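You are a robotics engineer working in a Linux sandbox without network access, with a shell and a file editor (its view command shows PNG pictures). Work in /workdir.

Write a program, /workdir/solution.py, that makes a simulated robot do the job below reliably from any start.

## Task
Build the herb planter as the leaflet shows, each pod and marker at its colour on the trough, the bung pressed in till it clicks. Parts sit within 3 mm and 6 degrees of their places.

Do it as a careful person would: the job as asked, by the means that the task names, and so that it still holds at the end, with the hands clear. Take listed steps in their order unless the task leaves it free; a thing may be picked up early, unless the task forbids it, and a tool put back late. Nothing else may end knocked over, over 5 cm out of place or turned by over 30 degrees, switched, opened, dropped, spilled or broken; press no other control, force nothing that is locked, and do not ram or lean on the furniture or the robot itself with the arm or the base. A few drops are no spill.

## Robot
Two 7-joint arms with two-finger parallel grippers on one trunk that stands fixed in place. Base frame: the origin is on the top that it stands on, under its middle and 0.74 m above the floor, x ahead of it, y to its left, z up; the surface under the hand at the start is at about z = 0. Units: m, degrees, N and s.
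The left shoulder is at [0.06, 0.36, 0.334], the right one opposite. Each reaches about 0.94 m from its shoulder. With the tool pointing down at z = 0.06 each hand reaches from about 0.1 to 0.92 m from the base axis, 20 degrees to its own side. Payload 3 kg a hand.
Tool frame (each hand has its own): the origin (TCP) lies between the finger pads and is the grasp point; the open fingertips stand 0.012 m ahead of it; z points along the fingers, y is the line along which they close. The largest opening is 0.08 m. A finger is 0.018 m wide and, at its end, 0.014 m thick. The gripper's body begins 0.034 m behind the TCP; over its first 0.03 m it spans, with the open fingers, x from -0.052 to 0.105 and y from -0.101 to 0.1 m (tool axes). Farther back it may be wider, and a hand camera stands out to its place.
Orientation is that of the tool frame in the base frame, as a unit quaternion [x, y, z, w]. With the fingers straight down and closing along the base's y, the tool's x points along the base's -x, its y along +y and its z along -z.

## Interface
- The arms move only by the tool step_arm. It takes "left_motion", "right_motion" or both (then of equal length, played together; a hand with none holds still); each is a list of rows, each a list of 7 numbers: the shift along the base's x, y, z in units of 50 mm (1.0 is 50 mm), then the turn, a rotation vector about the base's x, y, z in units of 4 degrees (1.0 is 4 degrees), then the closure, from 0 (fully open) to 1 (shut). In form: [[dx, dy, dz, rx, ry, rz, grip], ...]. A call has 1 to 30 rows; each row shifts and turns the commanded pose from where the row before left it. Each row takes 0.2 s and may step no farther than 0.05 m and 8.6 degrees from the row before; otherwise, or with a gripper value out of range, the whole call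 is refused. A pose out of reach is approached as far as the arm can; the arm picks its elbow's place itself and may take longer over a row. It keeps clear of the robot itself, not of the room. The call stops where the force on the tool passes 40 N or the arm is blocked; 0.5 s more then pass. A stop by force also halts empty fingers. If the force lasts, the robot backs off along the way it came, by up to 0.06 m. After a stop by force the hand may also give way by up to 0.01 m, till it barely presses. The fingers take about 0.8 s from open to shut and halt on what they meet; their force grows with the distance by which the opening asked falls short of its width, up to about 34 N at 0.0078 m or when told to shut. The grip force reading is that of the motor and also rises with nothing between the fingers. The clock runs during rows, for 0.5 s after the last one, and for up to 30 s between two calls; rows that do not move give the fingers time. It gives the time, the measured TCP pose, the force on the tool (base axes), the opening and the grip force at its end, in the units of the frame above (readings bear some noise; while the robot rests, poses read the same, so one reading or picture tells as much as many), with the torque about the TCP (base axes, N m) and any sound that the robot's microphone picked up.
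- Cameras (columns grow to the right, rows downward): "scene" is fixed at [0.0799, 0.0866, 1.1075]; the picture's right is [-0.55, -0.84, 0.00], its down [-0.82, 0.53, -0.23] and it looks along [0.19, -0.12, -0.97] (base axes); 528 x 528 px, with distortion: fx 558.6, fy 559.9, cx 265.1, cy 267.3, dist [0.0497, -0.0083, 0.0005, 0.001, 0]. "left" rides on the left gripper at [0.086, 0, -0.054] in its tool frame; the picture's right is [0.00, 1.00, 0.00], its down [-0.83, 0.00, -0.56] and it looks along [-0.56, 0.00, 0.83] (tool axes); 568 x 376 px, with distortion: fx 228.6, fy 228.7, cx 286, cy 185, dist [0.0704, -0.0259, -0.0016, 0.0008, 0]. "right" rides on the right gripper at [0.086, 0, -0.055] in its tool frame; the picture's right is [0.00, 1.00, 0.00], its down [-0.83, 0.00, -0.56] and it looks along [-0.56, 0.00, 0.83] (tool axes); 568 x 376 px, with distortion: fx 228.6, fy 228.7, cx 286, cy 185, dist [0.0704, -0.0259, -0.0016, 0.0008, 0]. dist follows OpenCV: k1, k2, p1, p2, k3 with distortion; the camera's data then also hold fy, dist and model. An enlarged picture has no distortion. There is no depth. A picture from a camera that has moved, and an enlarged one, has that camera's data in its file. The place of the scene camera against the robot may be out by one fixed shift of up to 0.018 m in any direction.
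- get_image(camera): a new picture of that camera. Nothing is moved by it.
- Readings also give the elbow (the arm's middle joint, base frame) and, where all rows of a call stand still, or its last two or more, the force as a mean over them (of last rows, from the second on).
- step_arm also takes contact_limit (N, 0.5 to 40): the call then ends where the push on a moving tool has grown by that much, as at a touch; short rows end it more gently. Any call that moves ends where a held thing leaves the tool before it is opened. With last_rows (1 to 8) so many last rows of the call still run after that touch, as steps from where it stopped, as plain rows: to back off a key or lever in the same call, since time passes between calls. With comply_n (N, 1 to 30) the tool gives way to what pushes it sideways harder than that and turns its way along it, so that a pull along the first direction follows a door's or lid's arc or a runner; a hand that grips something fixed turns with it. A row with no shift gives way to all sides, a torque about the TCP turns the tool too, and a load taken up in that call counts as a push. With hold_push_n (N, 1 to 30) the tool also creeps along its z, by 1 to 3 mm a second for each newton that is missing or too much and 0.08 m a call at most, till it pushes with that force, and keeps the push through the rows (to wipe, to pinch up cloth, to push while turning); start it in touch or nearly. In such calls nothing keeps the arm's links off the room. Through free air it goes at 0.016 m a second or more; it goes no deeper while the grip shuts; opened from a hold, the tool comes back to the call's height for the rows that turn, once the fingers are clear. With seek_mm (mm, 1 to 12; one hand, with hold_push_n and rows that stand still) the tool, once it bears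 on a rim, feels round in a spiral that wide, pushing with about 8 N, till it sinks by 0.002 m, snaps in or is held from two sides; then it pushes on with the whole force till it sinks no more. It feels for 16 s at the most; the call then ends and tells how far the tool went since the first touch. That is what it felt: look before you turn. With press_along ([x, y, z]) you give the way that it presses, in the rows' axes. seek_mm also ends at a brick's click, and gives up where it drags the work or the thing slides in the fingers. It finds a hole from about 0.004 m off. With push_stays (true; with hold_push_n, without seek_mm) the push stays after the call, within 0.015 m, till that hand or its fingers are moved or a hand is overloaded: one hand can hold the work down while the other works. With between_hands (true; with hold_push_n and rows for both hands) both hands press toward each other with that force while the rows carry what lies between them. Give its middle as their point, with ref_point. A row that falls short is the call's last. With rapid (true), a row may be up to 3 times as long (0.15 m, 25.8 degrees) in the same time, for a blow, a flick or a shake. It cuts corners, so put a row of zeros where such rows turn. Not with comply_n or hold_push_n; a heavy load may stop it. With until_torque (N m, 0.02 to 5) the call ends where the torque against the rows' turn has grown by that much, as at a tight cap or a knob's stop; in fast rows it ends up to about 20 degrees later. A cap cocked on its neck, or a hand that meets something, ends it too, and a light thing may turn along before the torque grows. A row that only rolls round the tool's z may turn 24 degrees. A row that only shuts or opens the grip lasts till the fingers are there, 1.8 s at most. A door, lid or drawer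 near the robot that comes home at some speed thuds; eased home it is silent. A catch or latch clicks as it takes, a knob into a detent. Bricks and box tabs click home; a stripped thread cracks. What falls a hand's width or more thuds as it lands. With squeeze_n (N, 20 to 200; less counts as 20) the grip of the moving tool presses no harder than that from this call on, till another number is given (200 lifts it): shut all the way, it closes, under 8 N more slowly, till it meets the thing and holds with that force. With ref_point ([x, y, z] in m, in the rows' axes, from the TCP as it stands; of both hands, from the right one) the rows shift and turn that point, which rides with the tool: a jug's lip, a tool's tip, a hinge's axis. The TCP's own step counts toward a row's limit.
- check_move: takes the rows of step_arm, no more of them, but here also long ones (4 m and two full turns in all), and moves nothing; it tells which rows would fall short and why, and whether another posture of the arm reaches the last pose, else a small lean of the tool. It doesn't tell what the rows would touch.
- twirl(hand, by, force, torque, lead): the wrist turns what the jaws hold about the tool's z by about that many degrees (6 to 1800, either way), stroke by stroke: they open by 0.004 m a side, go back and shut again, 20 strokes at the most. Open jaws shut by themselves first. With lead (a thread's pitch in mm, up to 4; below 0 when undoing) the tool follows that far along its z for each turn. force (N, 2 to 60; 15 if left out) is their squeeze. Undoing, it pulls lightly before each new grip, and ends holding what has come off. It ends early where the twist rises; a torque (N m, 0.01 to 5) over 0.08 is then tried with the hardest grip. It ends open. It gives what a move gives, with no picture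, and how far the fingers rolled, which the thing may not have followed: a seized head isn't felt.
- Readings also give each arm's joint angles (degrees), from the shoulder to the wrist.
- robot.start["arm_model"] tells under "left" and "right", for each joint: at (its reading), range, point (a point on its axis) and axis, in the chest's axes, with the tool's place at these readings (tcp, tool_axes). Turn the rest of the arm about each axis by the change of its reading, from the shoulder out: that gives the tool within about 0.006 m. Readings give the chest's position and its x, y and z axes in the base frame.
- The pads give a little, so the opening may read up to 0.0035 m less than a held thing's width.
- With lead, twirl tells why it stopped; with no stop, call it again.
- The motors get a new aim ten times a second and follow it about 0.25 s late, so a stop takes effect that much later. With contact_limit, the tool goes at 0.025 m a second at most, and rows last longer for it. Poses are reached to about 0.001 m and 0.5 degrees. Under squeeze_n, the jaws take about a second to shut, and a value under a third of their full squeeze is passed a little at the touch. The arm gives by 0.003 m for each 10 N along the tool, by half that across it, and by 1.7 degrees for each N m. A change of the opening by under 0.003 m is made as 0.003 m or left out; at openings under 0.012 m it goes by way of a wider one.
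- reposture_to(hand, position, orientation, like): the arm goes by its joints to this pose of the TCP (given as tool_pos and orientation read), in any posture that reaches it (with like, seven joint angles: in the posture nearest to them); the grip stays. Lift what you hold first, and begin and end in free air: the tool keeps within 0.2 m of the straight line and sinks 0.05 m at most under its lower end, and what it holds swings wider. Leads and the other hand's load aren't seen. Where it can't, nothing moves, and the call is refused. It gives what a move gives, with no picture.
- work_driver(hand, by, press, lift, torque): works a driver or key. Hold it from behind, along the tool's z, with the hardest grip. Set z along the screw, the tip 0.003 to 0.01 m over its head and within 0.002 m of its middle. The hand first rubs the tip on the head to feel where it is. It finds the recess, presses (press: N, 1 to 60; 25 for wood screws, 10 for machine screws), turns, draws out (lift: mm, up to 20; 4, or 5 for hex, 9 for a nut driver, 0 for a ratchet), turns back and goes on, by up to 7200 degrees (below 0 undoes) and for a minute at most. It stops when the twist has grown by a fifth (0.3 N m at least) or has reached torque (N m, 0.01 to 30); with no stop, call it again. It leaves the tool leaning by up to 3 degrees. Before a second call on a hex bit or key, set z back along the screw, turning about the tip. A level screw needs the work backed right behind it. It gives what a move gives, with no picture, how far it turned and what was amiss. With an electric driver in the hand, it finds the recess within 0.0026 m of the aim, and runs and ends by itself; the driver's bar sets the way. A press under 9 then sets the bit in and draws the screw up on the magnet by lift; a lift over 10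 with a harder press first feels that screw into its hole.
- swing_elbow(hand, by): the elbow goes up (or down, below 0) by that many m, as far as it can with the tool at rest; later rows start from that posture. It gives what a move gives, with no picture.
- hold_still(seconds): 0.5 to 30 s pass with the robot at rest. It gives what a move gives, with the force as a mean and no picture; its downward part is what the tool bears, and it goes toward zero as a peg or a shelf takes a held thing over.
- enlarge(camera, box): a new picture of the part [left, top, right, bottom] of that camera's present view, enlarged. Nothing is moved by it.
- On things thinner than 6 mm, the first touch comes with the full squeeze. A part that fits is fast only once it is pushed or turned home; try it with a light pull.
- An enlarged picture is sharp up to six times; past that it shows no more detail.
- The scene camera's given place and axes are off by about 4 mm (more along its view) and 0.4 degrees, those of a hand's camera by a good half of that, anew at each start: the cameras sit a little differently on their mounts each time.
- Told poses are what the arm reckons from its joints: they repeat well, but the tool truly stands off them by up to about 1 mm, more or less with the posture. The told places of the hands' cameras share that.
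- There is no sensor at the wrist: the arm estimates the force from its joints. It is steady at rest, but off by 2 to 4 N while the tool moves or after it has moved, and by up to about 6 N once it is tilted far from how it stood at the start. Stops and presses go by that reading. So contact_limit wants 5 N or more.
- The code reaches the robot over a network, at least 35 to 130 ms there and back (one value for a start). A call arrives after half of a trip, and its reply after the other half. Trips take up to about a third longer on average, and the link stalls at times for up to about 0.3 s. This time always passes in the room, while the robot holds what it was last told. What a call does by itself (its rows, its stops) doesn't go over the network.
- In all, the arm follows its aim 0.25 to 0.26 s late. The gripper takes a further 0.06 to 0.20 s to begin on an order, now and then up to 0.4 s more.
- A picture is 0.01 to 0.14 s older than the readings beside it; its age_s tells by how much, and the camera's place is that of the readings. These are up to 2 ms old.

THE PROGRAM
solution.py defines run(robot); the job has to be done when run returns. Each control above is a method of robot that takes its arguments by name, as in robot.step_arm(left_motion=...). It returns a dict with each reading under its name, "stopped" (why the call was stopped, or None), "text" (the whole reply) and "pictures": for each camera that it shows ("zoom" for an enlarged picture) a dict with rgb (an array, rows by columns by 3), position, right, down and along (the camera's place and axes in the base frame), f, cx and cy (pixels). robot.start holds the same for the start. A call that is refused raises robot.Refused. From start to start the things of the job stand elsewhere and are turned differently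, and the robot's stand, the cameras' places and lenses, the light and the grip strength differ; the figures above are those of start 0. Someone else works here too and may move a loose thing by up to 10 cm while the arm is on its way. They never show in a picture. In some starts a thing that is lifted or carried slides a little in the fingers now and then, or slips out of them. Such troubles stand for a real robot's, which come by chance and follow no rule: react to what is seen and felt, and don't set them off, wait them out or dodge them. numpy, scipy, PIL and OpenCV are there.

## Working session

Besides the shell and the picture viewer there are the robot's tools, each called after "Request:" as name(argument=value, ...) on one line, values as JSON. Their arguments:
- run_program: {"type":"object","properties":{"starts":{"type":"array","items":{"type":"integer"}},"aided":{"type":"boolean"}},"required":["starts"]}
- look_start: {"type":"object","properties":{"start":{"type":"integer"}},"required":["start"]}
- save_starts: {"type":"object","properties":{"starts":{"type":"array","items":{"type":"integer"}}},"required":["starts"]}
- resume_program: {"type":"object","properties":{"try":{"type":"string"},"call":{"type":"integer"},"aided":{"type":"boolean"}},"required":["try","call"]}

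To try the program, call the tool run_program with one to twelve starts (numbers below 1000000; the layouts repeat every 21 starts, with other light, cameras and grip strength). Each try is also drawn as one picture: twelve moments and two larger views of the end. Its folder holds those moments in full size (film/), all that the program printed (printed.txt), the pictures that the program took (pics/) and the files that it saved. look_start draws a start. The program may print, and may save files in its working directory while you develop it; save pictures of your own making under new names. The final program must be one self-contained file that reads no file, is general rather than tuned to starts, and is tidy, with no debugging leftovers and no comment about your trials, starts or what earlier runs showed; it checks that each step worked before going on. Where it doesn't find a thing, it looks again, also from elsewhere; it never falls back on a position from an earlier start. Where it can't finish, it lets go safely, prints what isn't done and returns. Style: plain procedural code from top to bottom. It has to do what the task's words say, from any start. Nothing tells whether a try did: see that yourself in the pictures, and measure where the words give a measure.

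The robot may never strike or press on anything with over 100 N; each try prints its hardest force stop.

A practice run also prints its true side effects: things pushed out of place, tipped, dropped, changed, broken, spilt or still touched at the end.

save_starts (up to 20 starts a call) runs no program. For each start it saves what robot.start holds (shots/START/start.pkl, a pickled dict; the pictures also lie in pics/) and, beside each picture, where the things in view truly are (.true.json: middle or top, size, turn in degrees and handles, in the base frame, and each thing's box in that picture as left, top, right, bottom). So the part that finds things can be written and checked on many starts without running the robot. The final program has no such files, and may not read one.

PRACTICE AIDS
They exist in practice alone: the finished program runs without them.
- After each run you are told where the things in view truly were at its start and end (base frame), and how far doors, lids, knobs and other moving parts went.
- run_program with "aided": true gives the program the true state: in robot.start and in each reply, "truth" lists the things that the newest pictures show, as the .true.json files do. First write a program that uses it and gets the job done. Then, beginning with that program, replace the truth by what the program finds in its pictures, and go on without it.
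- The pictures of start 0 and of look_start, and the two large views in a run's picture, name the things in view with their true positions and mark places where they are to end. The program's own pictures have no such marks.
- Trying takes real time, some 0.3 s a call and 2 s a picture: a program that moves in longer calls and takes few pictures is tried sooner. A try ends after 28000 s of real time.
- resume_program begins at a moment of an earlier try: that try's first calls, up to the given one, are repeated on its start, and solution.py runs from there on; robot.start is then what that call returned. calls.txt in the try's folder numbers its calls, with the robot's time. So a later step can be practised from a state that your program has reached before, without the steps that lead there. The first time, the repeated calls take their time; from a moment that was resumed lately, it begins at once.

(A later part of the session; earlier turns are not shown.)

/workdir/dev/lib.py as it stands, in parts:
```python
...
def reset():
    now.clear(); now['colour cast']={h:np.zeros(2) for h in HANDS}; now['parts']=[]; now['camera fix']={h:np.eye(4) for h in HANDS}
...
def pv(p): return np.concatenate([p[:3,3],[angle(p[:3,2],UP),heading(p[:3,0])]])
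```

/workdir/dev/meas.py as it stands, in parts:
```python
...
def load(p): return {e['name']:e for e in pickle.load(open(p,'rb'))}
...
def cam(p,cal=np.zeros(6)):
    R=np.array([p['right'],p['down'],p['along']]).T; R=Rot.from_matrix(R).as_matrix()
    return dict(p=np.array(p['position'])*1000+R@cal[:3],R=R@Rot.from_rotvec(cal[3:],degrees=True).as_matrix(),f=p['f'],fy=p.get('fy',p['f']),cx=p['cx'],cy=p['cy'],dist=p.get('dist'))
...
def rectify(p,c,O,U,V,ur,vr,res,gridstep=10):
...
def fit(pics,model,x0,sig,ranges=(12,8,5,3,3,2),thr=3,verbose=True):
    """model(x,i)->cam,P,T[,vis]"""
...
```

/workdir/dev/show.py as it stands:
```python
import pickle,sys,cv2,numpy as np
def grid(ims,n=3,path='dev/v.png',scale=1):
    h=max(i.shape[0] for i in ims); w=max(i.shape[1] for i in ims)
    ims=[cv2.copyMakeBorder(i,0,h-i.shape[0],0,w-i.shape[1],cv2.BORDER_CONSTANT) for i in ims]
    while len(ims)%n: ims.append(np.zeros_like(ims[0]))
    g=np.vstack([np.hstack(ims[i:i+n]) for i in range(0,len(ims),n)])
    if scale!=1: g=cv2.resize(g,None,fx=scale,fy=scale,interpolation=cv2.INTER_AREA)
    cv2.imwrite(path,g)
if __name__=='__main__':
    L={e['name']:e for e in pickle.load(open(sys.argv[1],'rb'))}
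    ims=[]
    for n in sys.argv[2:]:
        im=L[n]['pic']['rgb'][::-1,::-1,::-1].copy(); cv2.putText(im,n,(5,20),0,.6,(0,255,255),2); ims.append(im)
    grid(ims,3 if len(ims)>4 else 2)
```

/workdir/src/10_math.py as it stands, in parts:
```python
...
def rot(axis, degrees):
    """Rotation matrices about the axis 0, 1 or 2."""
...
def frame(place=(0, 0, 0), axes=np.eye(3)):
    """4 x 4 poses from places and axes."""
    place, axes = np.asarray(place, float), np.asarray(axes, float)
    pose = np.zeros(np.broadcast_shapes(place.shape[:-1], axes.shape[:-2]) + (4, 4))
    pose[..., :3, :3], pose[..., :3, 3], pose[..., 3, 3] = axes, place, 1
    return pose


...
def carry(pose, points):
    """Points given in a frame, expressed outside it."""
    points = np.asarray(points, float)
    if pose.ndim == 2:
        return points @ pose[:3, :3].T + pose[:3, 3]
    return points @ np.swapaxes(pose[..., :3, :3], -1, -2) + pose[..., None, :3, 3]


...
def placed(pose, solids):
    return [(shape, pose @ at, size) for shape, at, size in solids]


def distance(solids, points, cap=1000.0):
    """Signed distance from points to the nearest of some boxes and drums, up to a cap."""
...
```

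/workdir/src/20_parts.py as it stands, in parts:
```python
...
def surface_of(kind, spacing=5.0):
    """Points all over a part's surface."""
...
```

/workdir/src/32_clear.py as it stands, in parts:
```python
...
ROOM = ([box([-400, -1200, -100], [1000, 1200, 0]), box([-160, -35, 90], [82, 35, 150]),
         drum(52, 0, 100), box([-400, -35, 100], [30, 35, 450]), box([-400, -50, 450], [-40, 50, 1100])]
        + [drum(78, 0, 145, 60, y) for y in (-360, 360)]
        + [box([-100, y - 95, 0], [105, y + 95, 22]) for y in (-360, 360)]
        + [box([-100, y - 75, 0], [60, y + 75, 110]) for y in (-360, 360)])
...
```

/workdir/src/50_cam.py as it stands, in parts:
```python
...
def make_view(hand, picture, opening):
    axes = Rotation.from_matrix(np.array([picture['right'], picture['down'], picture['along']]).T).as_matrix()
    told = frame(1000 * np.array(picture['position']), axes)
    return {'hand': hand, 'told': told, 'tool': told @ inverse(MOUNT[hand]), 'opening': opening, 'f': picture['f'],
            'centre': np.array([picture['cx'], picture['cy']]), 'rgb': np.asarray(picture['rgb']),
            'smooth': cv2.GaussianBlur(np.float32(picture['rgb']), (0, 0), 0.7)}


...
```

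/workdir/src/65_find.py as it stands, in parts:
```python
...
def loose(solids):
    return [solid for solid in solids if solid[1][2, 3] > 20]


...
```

View /workdir/dev/v1.png

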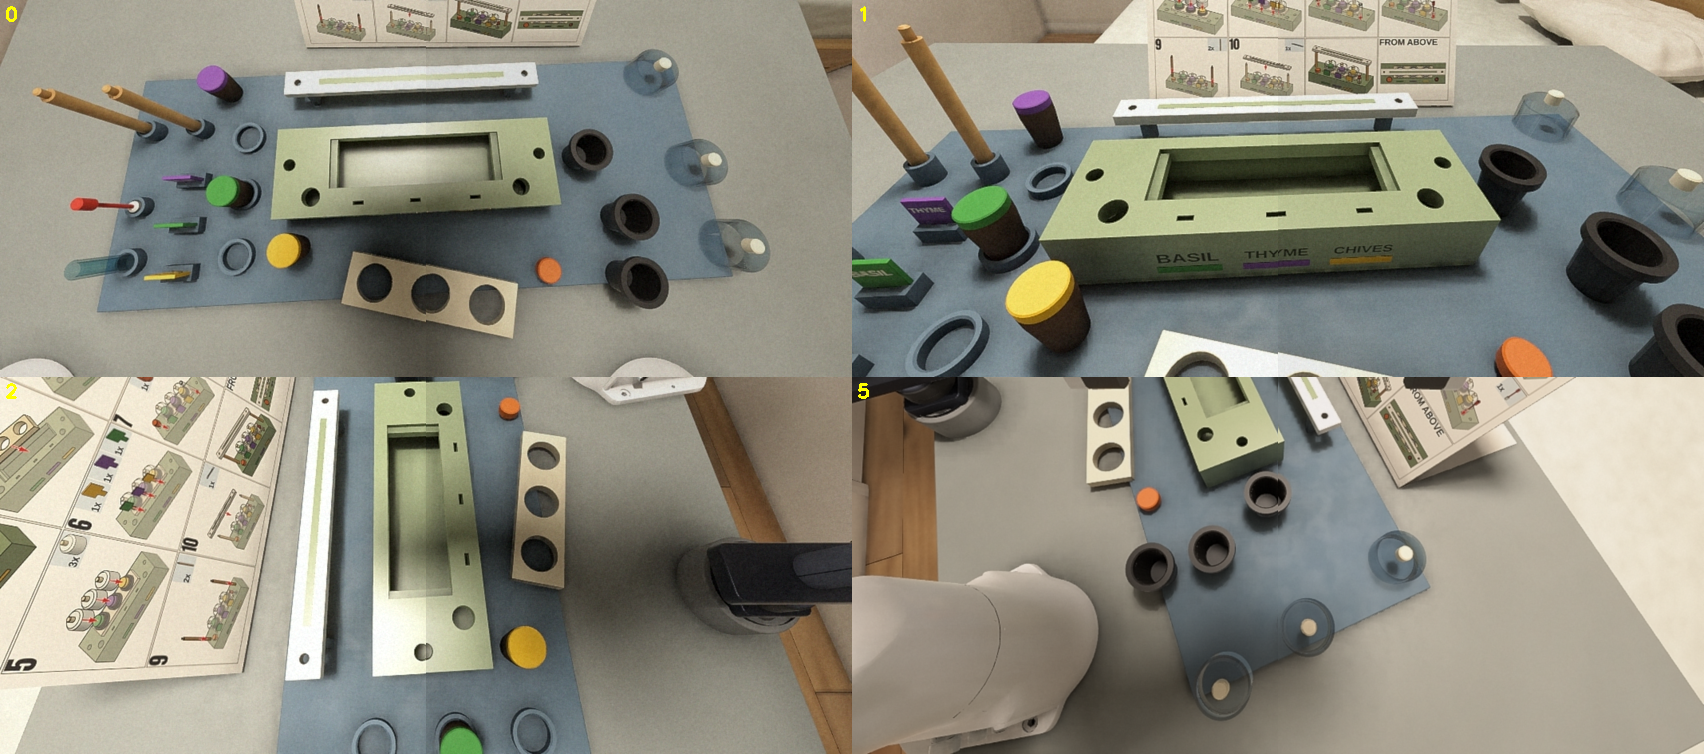

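View /workdir/dev/v2.png

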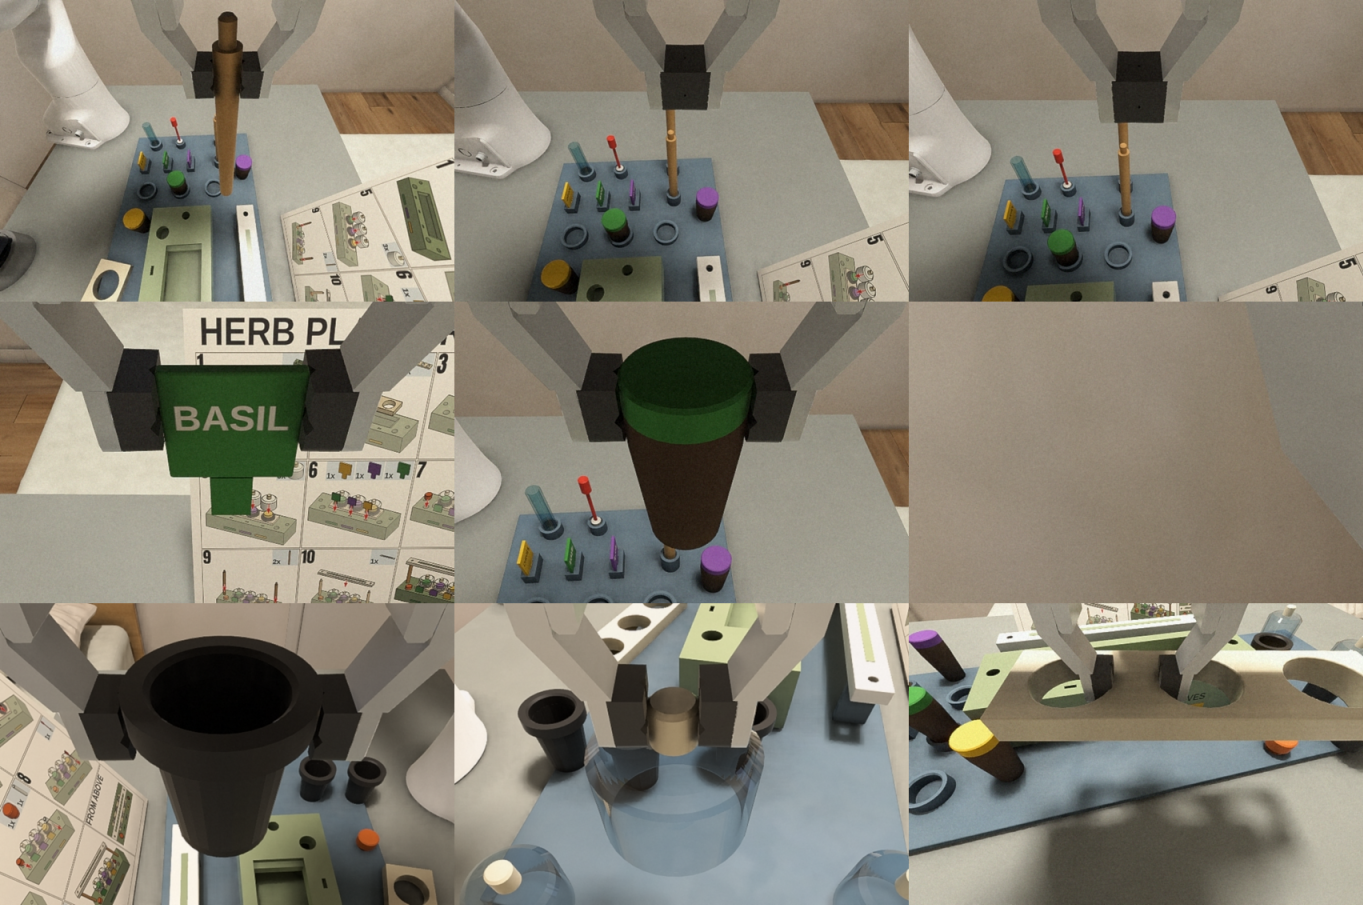

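```bash
cd /workdir && python3 - <<'E'
import pickle,sys
sys.path.insert(0,'dev')
from show import grid
L={e['name']:e for e in pickle.load(open('runs/005_start0/log.pkl','rb'))}
L.update({e['name']:e for e in pickle.load(open('runs/004_start0/log.pkl','rb'))})
ims=[L[n]['pic']['rgb'][::-1,::-1,::-1].copy() for n in ['L','T0','T0_0','T1_0','F','Fz']]
grid(ims,3,'dev/v2.png',1)
E
ls runs/003_start0/pics runs/002_start1/pics; cat dev/meas.py | head -60
```

```text
runs/002_start1/pics:
000_left.json
000_left.png
000_right.json
000_right.png
000_scene.json
000_scene.png

runs/003_start0/pics:
000_left.json
000_left.png
000_right.json
000_right.png
000_scene.json
000_scene.png
002_right.json
002_right.png
003_zoom.json
003_zoom.png
004_zoom.json
004_zoom.png
005_zoom.json
005_zoom.png
006_zoom.json
006_zoom.png
007_zoom.json
007_zoom.png
import numpy as np, cv2, pickle
from scipy.spatial.transform import Rotation as Rot
from scipy.ndimage import map_coordinates
import sys; sys.path.insert(0,'/workdir/dev')
from show import grid
def load(p): return {e['name']:e for e in pickle.load(open(p,'rb'))}
def rz(a): return Rot.from_euler('z',a,degrees=True).as_matrix()
def cam(p,cal=np.zeros(6)):
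    R=np.array([p['right'],p['down'],p['along']]).T; R=Rot.from_matrix(R).as_matrix()
    return dict(p=np.array(p['position'])*1000+R@cal[:3],R=R@Rot.from_rotvec(cal[3:],degrees=True).as_matrix(),f=p['f'],fy=p.get('fy',p['f']),cx=p['cx'],cy=p['cy'],dist=p.get('dist'))
def proj(c,X):
    v=(X-c['p'])@c['R']; x=v[...,0]/v[...,2]; y=v[...,1]/v[...,2]
    if c['dist'] is not None:
        k1,k2,p1,p2,k3=c['dist']; r2=np.minimum(x*x+y*y,2.6); k=1+k1*r2+k2*r2*r2
        x,y=x*k+2*p1*x*y+p2*(r2+2*x*x),y*k+p1*(r2+2*y*y)+2*p2*x*y
    return np.stack([c['cx']+c['f']*x,c['cy']+c['fy']*y],-1)
def ray(c,uv):
    uv=np.array(uv,float); return np.stack([(uv[...,0]-c['cx'])/c['f'],(uv[...,1]-c['cy'])/c['fy'],np.ones(uv.shape[:-1])],-1)@c['R'].T
def rectify(p,c,O,U,V,ur,vr,res,gridstep=10):
    u=np.arange(ur[0],ur[1],res); v=np.arange(vr[1],vr[0],-res)
    X=np.array(O)+u[None,:,None]*np.array(U)+v[:,None,None]*np.array(V)
    q=proj(c,X).astype(np.float32)
    im=cv2.remap(p['rgb'][:,:,::-1].copy(),q[...,0],q[...,1],cv2.INTER_CUBIC)
    if gridstep:
        o=im.copy()
        for a in np.arange(np.ceil(ur[0]/gridstep)*gridstep,ur[1],gridstep):
            x=int(round((a-ur[0])/res)); cv2.line(o,(x,0),(x,im.shape[0]),(0,255,255),1); 
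        for a in np.arange(np.ceil(vr[0]/gridstep)*gridstep,vr[1],gridstep):
            y=int(round((vr[1]-a)/res)); cv2.line(o,(0,y),(im.shape[1],y),(0,255,255),1)
        im=cv2.addWeighted(im,.75,o,.25,0)
        for a in np.arange(np.ceil(ur[0]/gridstep/2)*gridstep*2,ur[1],gridstep*2): cv2.putText(im,'%d'%a,(int((a-ur[0])/res)-8,10),0,.35,(0,0,255),1)
        for a in np.arange(np.ceil(vr[0]/gridstep)*gridstep,vr[1],gridstep): cv2.putText(im,'%d'%a,(0,int((vr[1]-a)/res)+4),0,.35,(0,0,255),1)
    return im
def seg(a,b,n=12,m=0.08):
    a=np.array(a,float);b=np.array(b,float);t=np.linspace(m,1-m,n)[:,None]; d=(b-a)/np.linalg.norm(b-a)
    return a+t*(b-a),np.tile(d,(n,1))
def circ(c,r,n=24,a0=0,a1=360):
    t=np.radians(a0+(np.arange(n)+.5)/n*(a1-a0)); return np.array(c)+r*np.stack([np.cos(t),np.sin(t),0*t],1),np.stack([-np.sin(t),np.cos(t),0*t],1)
def rect(c,a,b,n=12,m=None):
    x,y,z=c; P=[[x-a,y-b,z],[x+a,y-b,z],[x+a,y+b,z],[x-a,y+b,z]]
    return [seg(P[i],P[(i+1)%4],(n if i%2==0 else (m or n))) for i in range(4)]
def cat(L): return np.vstack([l[0] for l in L]),np.vstack([l[1] for l in L])
def search(img,q,n,rng):
    s=np.arange(-rng-1,rng+1.01,0.5); t=np.stack([-n[:,1],n[:,0]],1); pr=0
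    for k in (-1.5,0,1.5):
        xy=(q[:,None]+s[None,:,None]*n[:,None]+k*t[:,None]).astype(np.float32)
        pr=pr+cv2.remap(img,xy[...,0],xy[...,1],cv2.INTER_LINEAR,borderMode=cv2.BORDER_REPLICATE)/3
    g=np.linalg.norm(pr[:,2:]-pr[:,:-2],axis=2); s=s[1:-1]
    i=np.argmax((g*np.exp(-.5*(s/rng)**2))[:,1:-1],1)+1; r=np.arange(len(q))
    a,b,c=g[r,i-1],g[r,i],g[r,i+1]; ok=(b>=a)&(b>=c)
    return s[i]+0.25*np.clip((a-c)/(a-2*b+c-1e-9),-2,2),b*ok
def fit(pics,model,x0,sig,ranges=(12,8,5,3,3,2),thr=3,verbose=True):
    """model(x,i)->cam,P,T[,vis]"""
    names=list(x0); x=np.array([x0[k] for k in names],float); xs=x.copy(); sg=np.array([sig.get(k,sig.get('*',5)) for k in names])
    D=lambda x:dict(zip(names,x))
    imgs=[cv2.GaussianBlur(p['rgb'].astype(np.float32),(0,0),0.7) for p in pics]
    for rng in ranges:
        A=[]
        for i,p in enumerate(pics):
            m=model(D(x),i); c,P,T=m[:3]; q=proj(c,P); t=proj(c,P+.2*T)-q; t/=np.linalg.norm(t,axis=1)[:,None]; n=np.stack([-t[:,1],t[:,0]],1)
```

View /workdir/dev/v2.png

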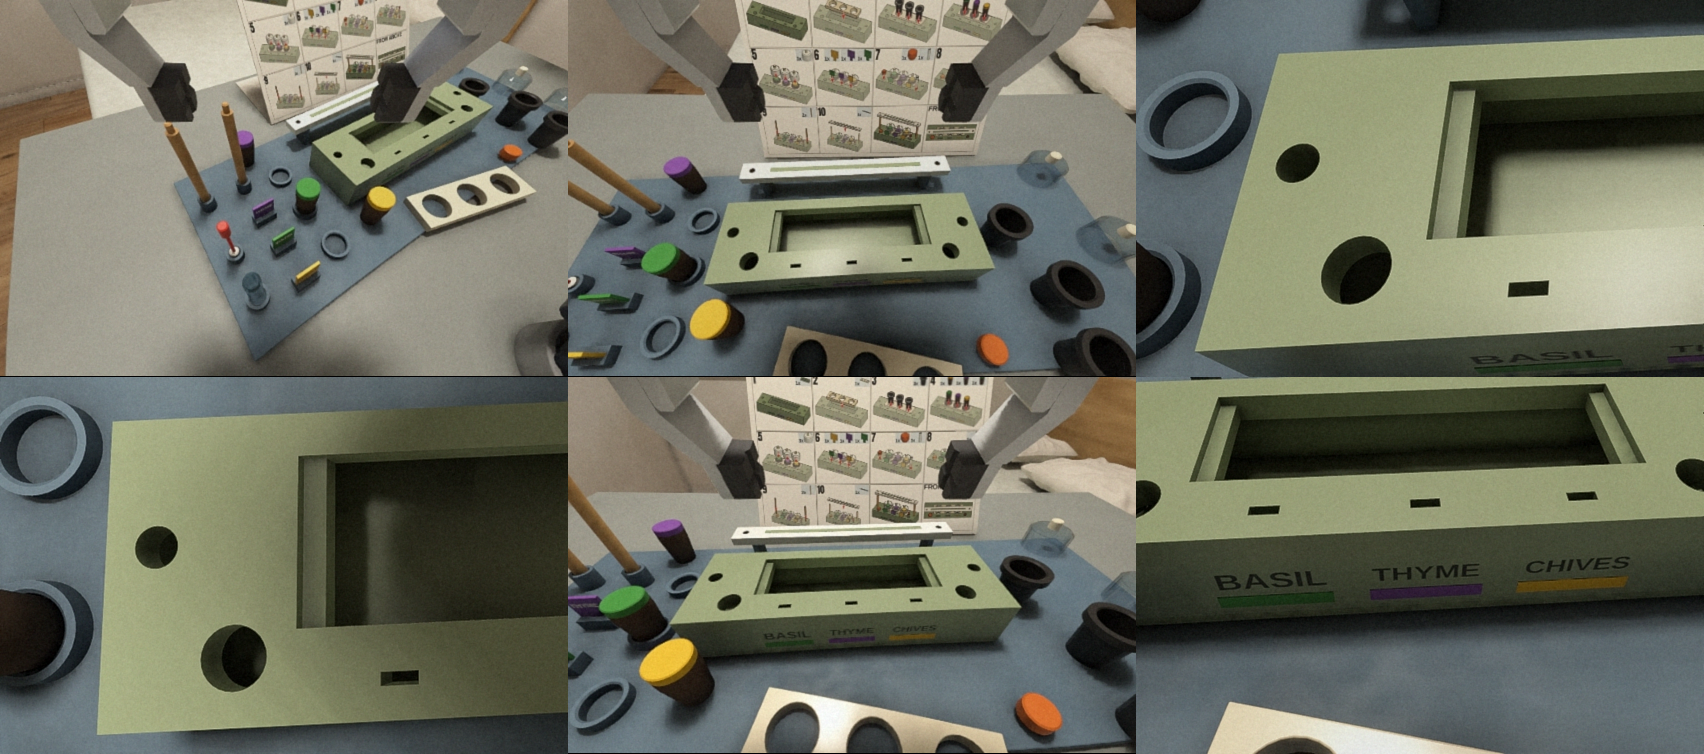

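```bash
cd /workdir && cat > dev/m10.py <<'E'
exec(open('/workdir/dev/lib.py').read())
import meas
reset()
L={e['name']:e for e in pickle.load(open('runs/005_start0/log.pkl','rb'))}
L.update({e['name']:e for e in pickle.load(open('runs/004_start0/log.pkl','rb'))})
TR=frame([347.7,-82.2,0],rot(2,-87.1))
ims=[]
for n,v0 in (('Fz',-52.5),('Fz',37.35),('T0_0',37.35)):
    v=make_view(L[n].get('hand','left'),L[n]['pic'],80)
    T,s,c=fit([v],'trough',TR,[2,2,2,.4,.4,1],[]); print(s,c,pv(T))
    p=L[n]['pic']
    ims.append(meas.rectify(p,meas.cam(p),carry(T,[0,v0,0]),T[:3,0],T[:3,2],(-120,120),(0,80),0.2))
grid(ims,1)
F=pickle.load(open('dev/fits.pkl','rb'))
for s in (1,3):
    T0=F[s][0]
    for k in ('post','float','tube'):
        for pl in HOLDERS[k]:
            S=carry(T0@frame(pl),surface_of(k))
            print(s,k,[ (i,round(float(distance([x],S,5).min()),1)) for i,x in enumerate(loose(placed(T0,FIXTURES+[TROUGH_BODY])+ROOM)) if distance([x],S,5).min()<0], (T0@frame(pl))[:3,3])
E
python3 dev/m10.py
```

```text
0.7360693594575722 197 [348.81 -82.87  -0.38   0.23 -87.06]
0.7360693594575722 197 [348.81 -82.87  -0.38   0.23 -87.06]
0.6991917493923456 166 [348.56 -82.61  -0.47   0.14 -87.12]
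1 post [] [424.87 185.39  10.81]
1 post [(0, -6.0)] [422.81 250.36  11.05]
1 float [(1, -5.5)] [322.86 247.19  11.06]
1 tube [(2, -6.7)] [257.89 245.12  11.07]
3 post [(0, -6.0)] [426.02 293.87  11.02]
3 post [(1, -6.0)] [424.53 358.85  11.2 ]
3 float [(2, -5.5)] [324.55 356.55  11.22]
3 tube [(3, -6.7)] [259.57 355.06  11.24]
```

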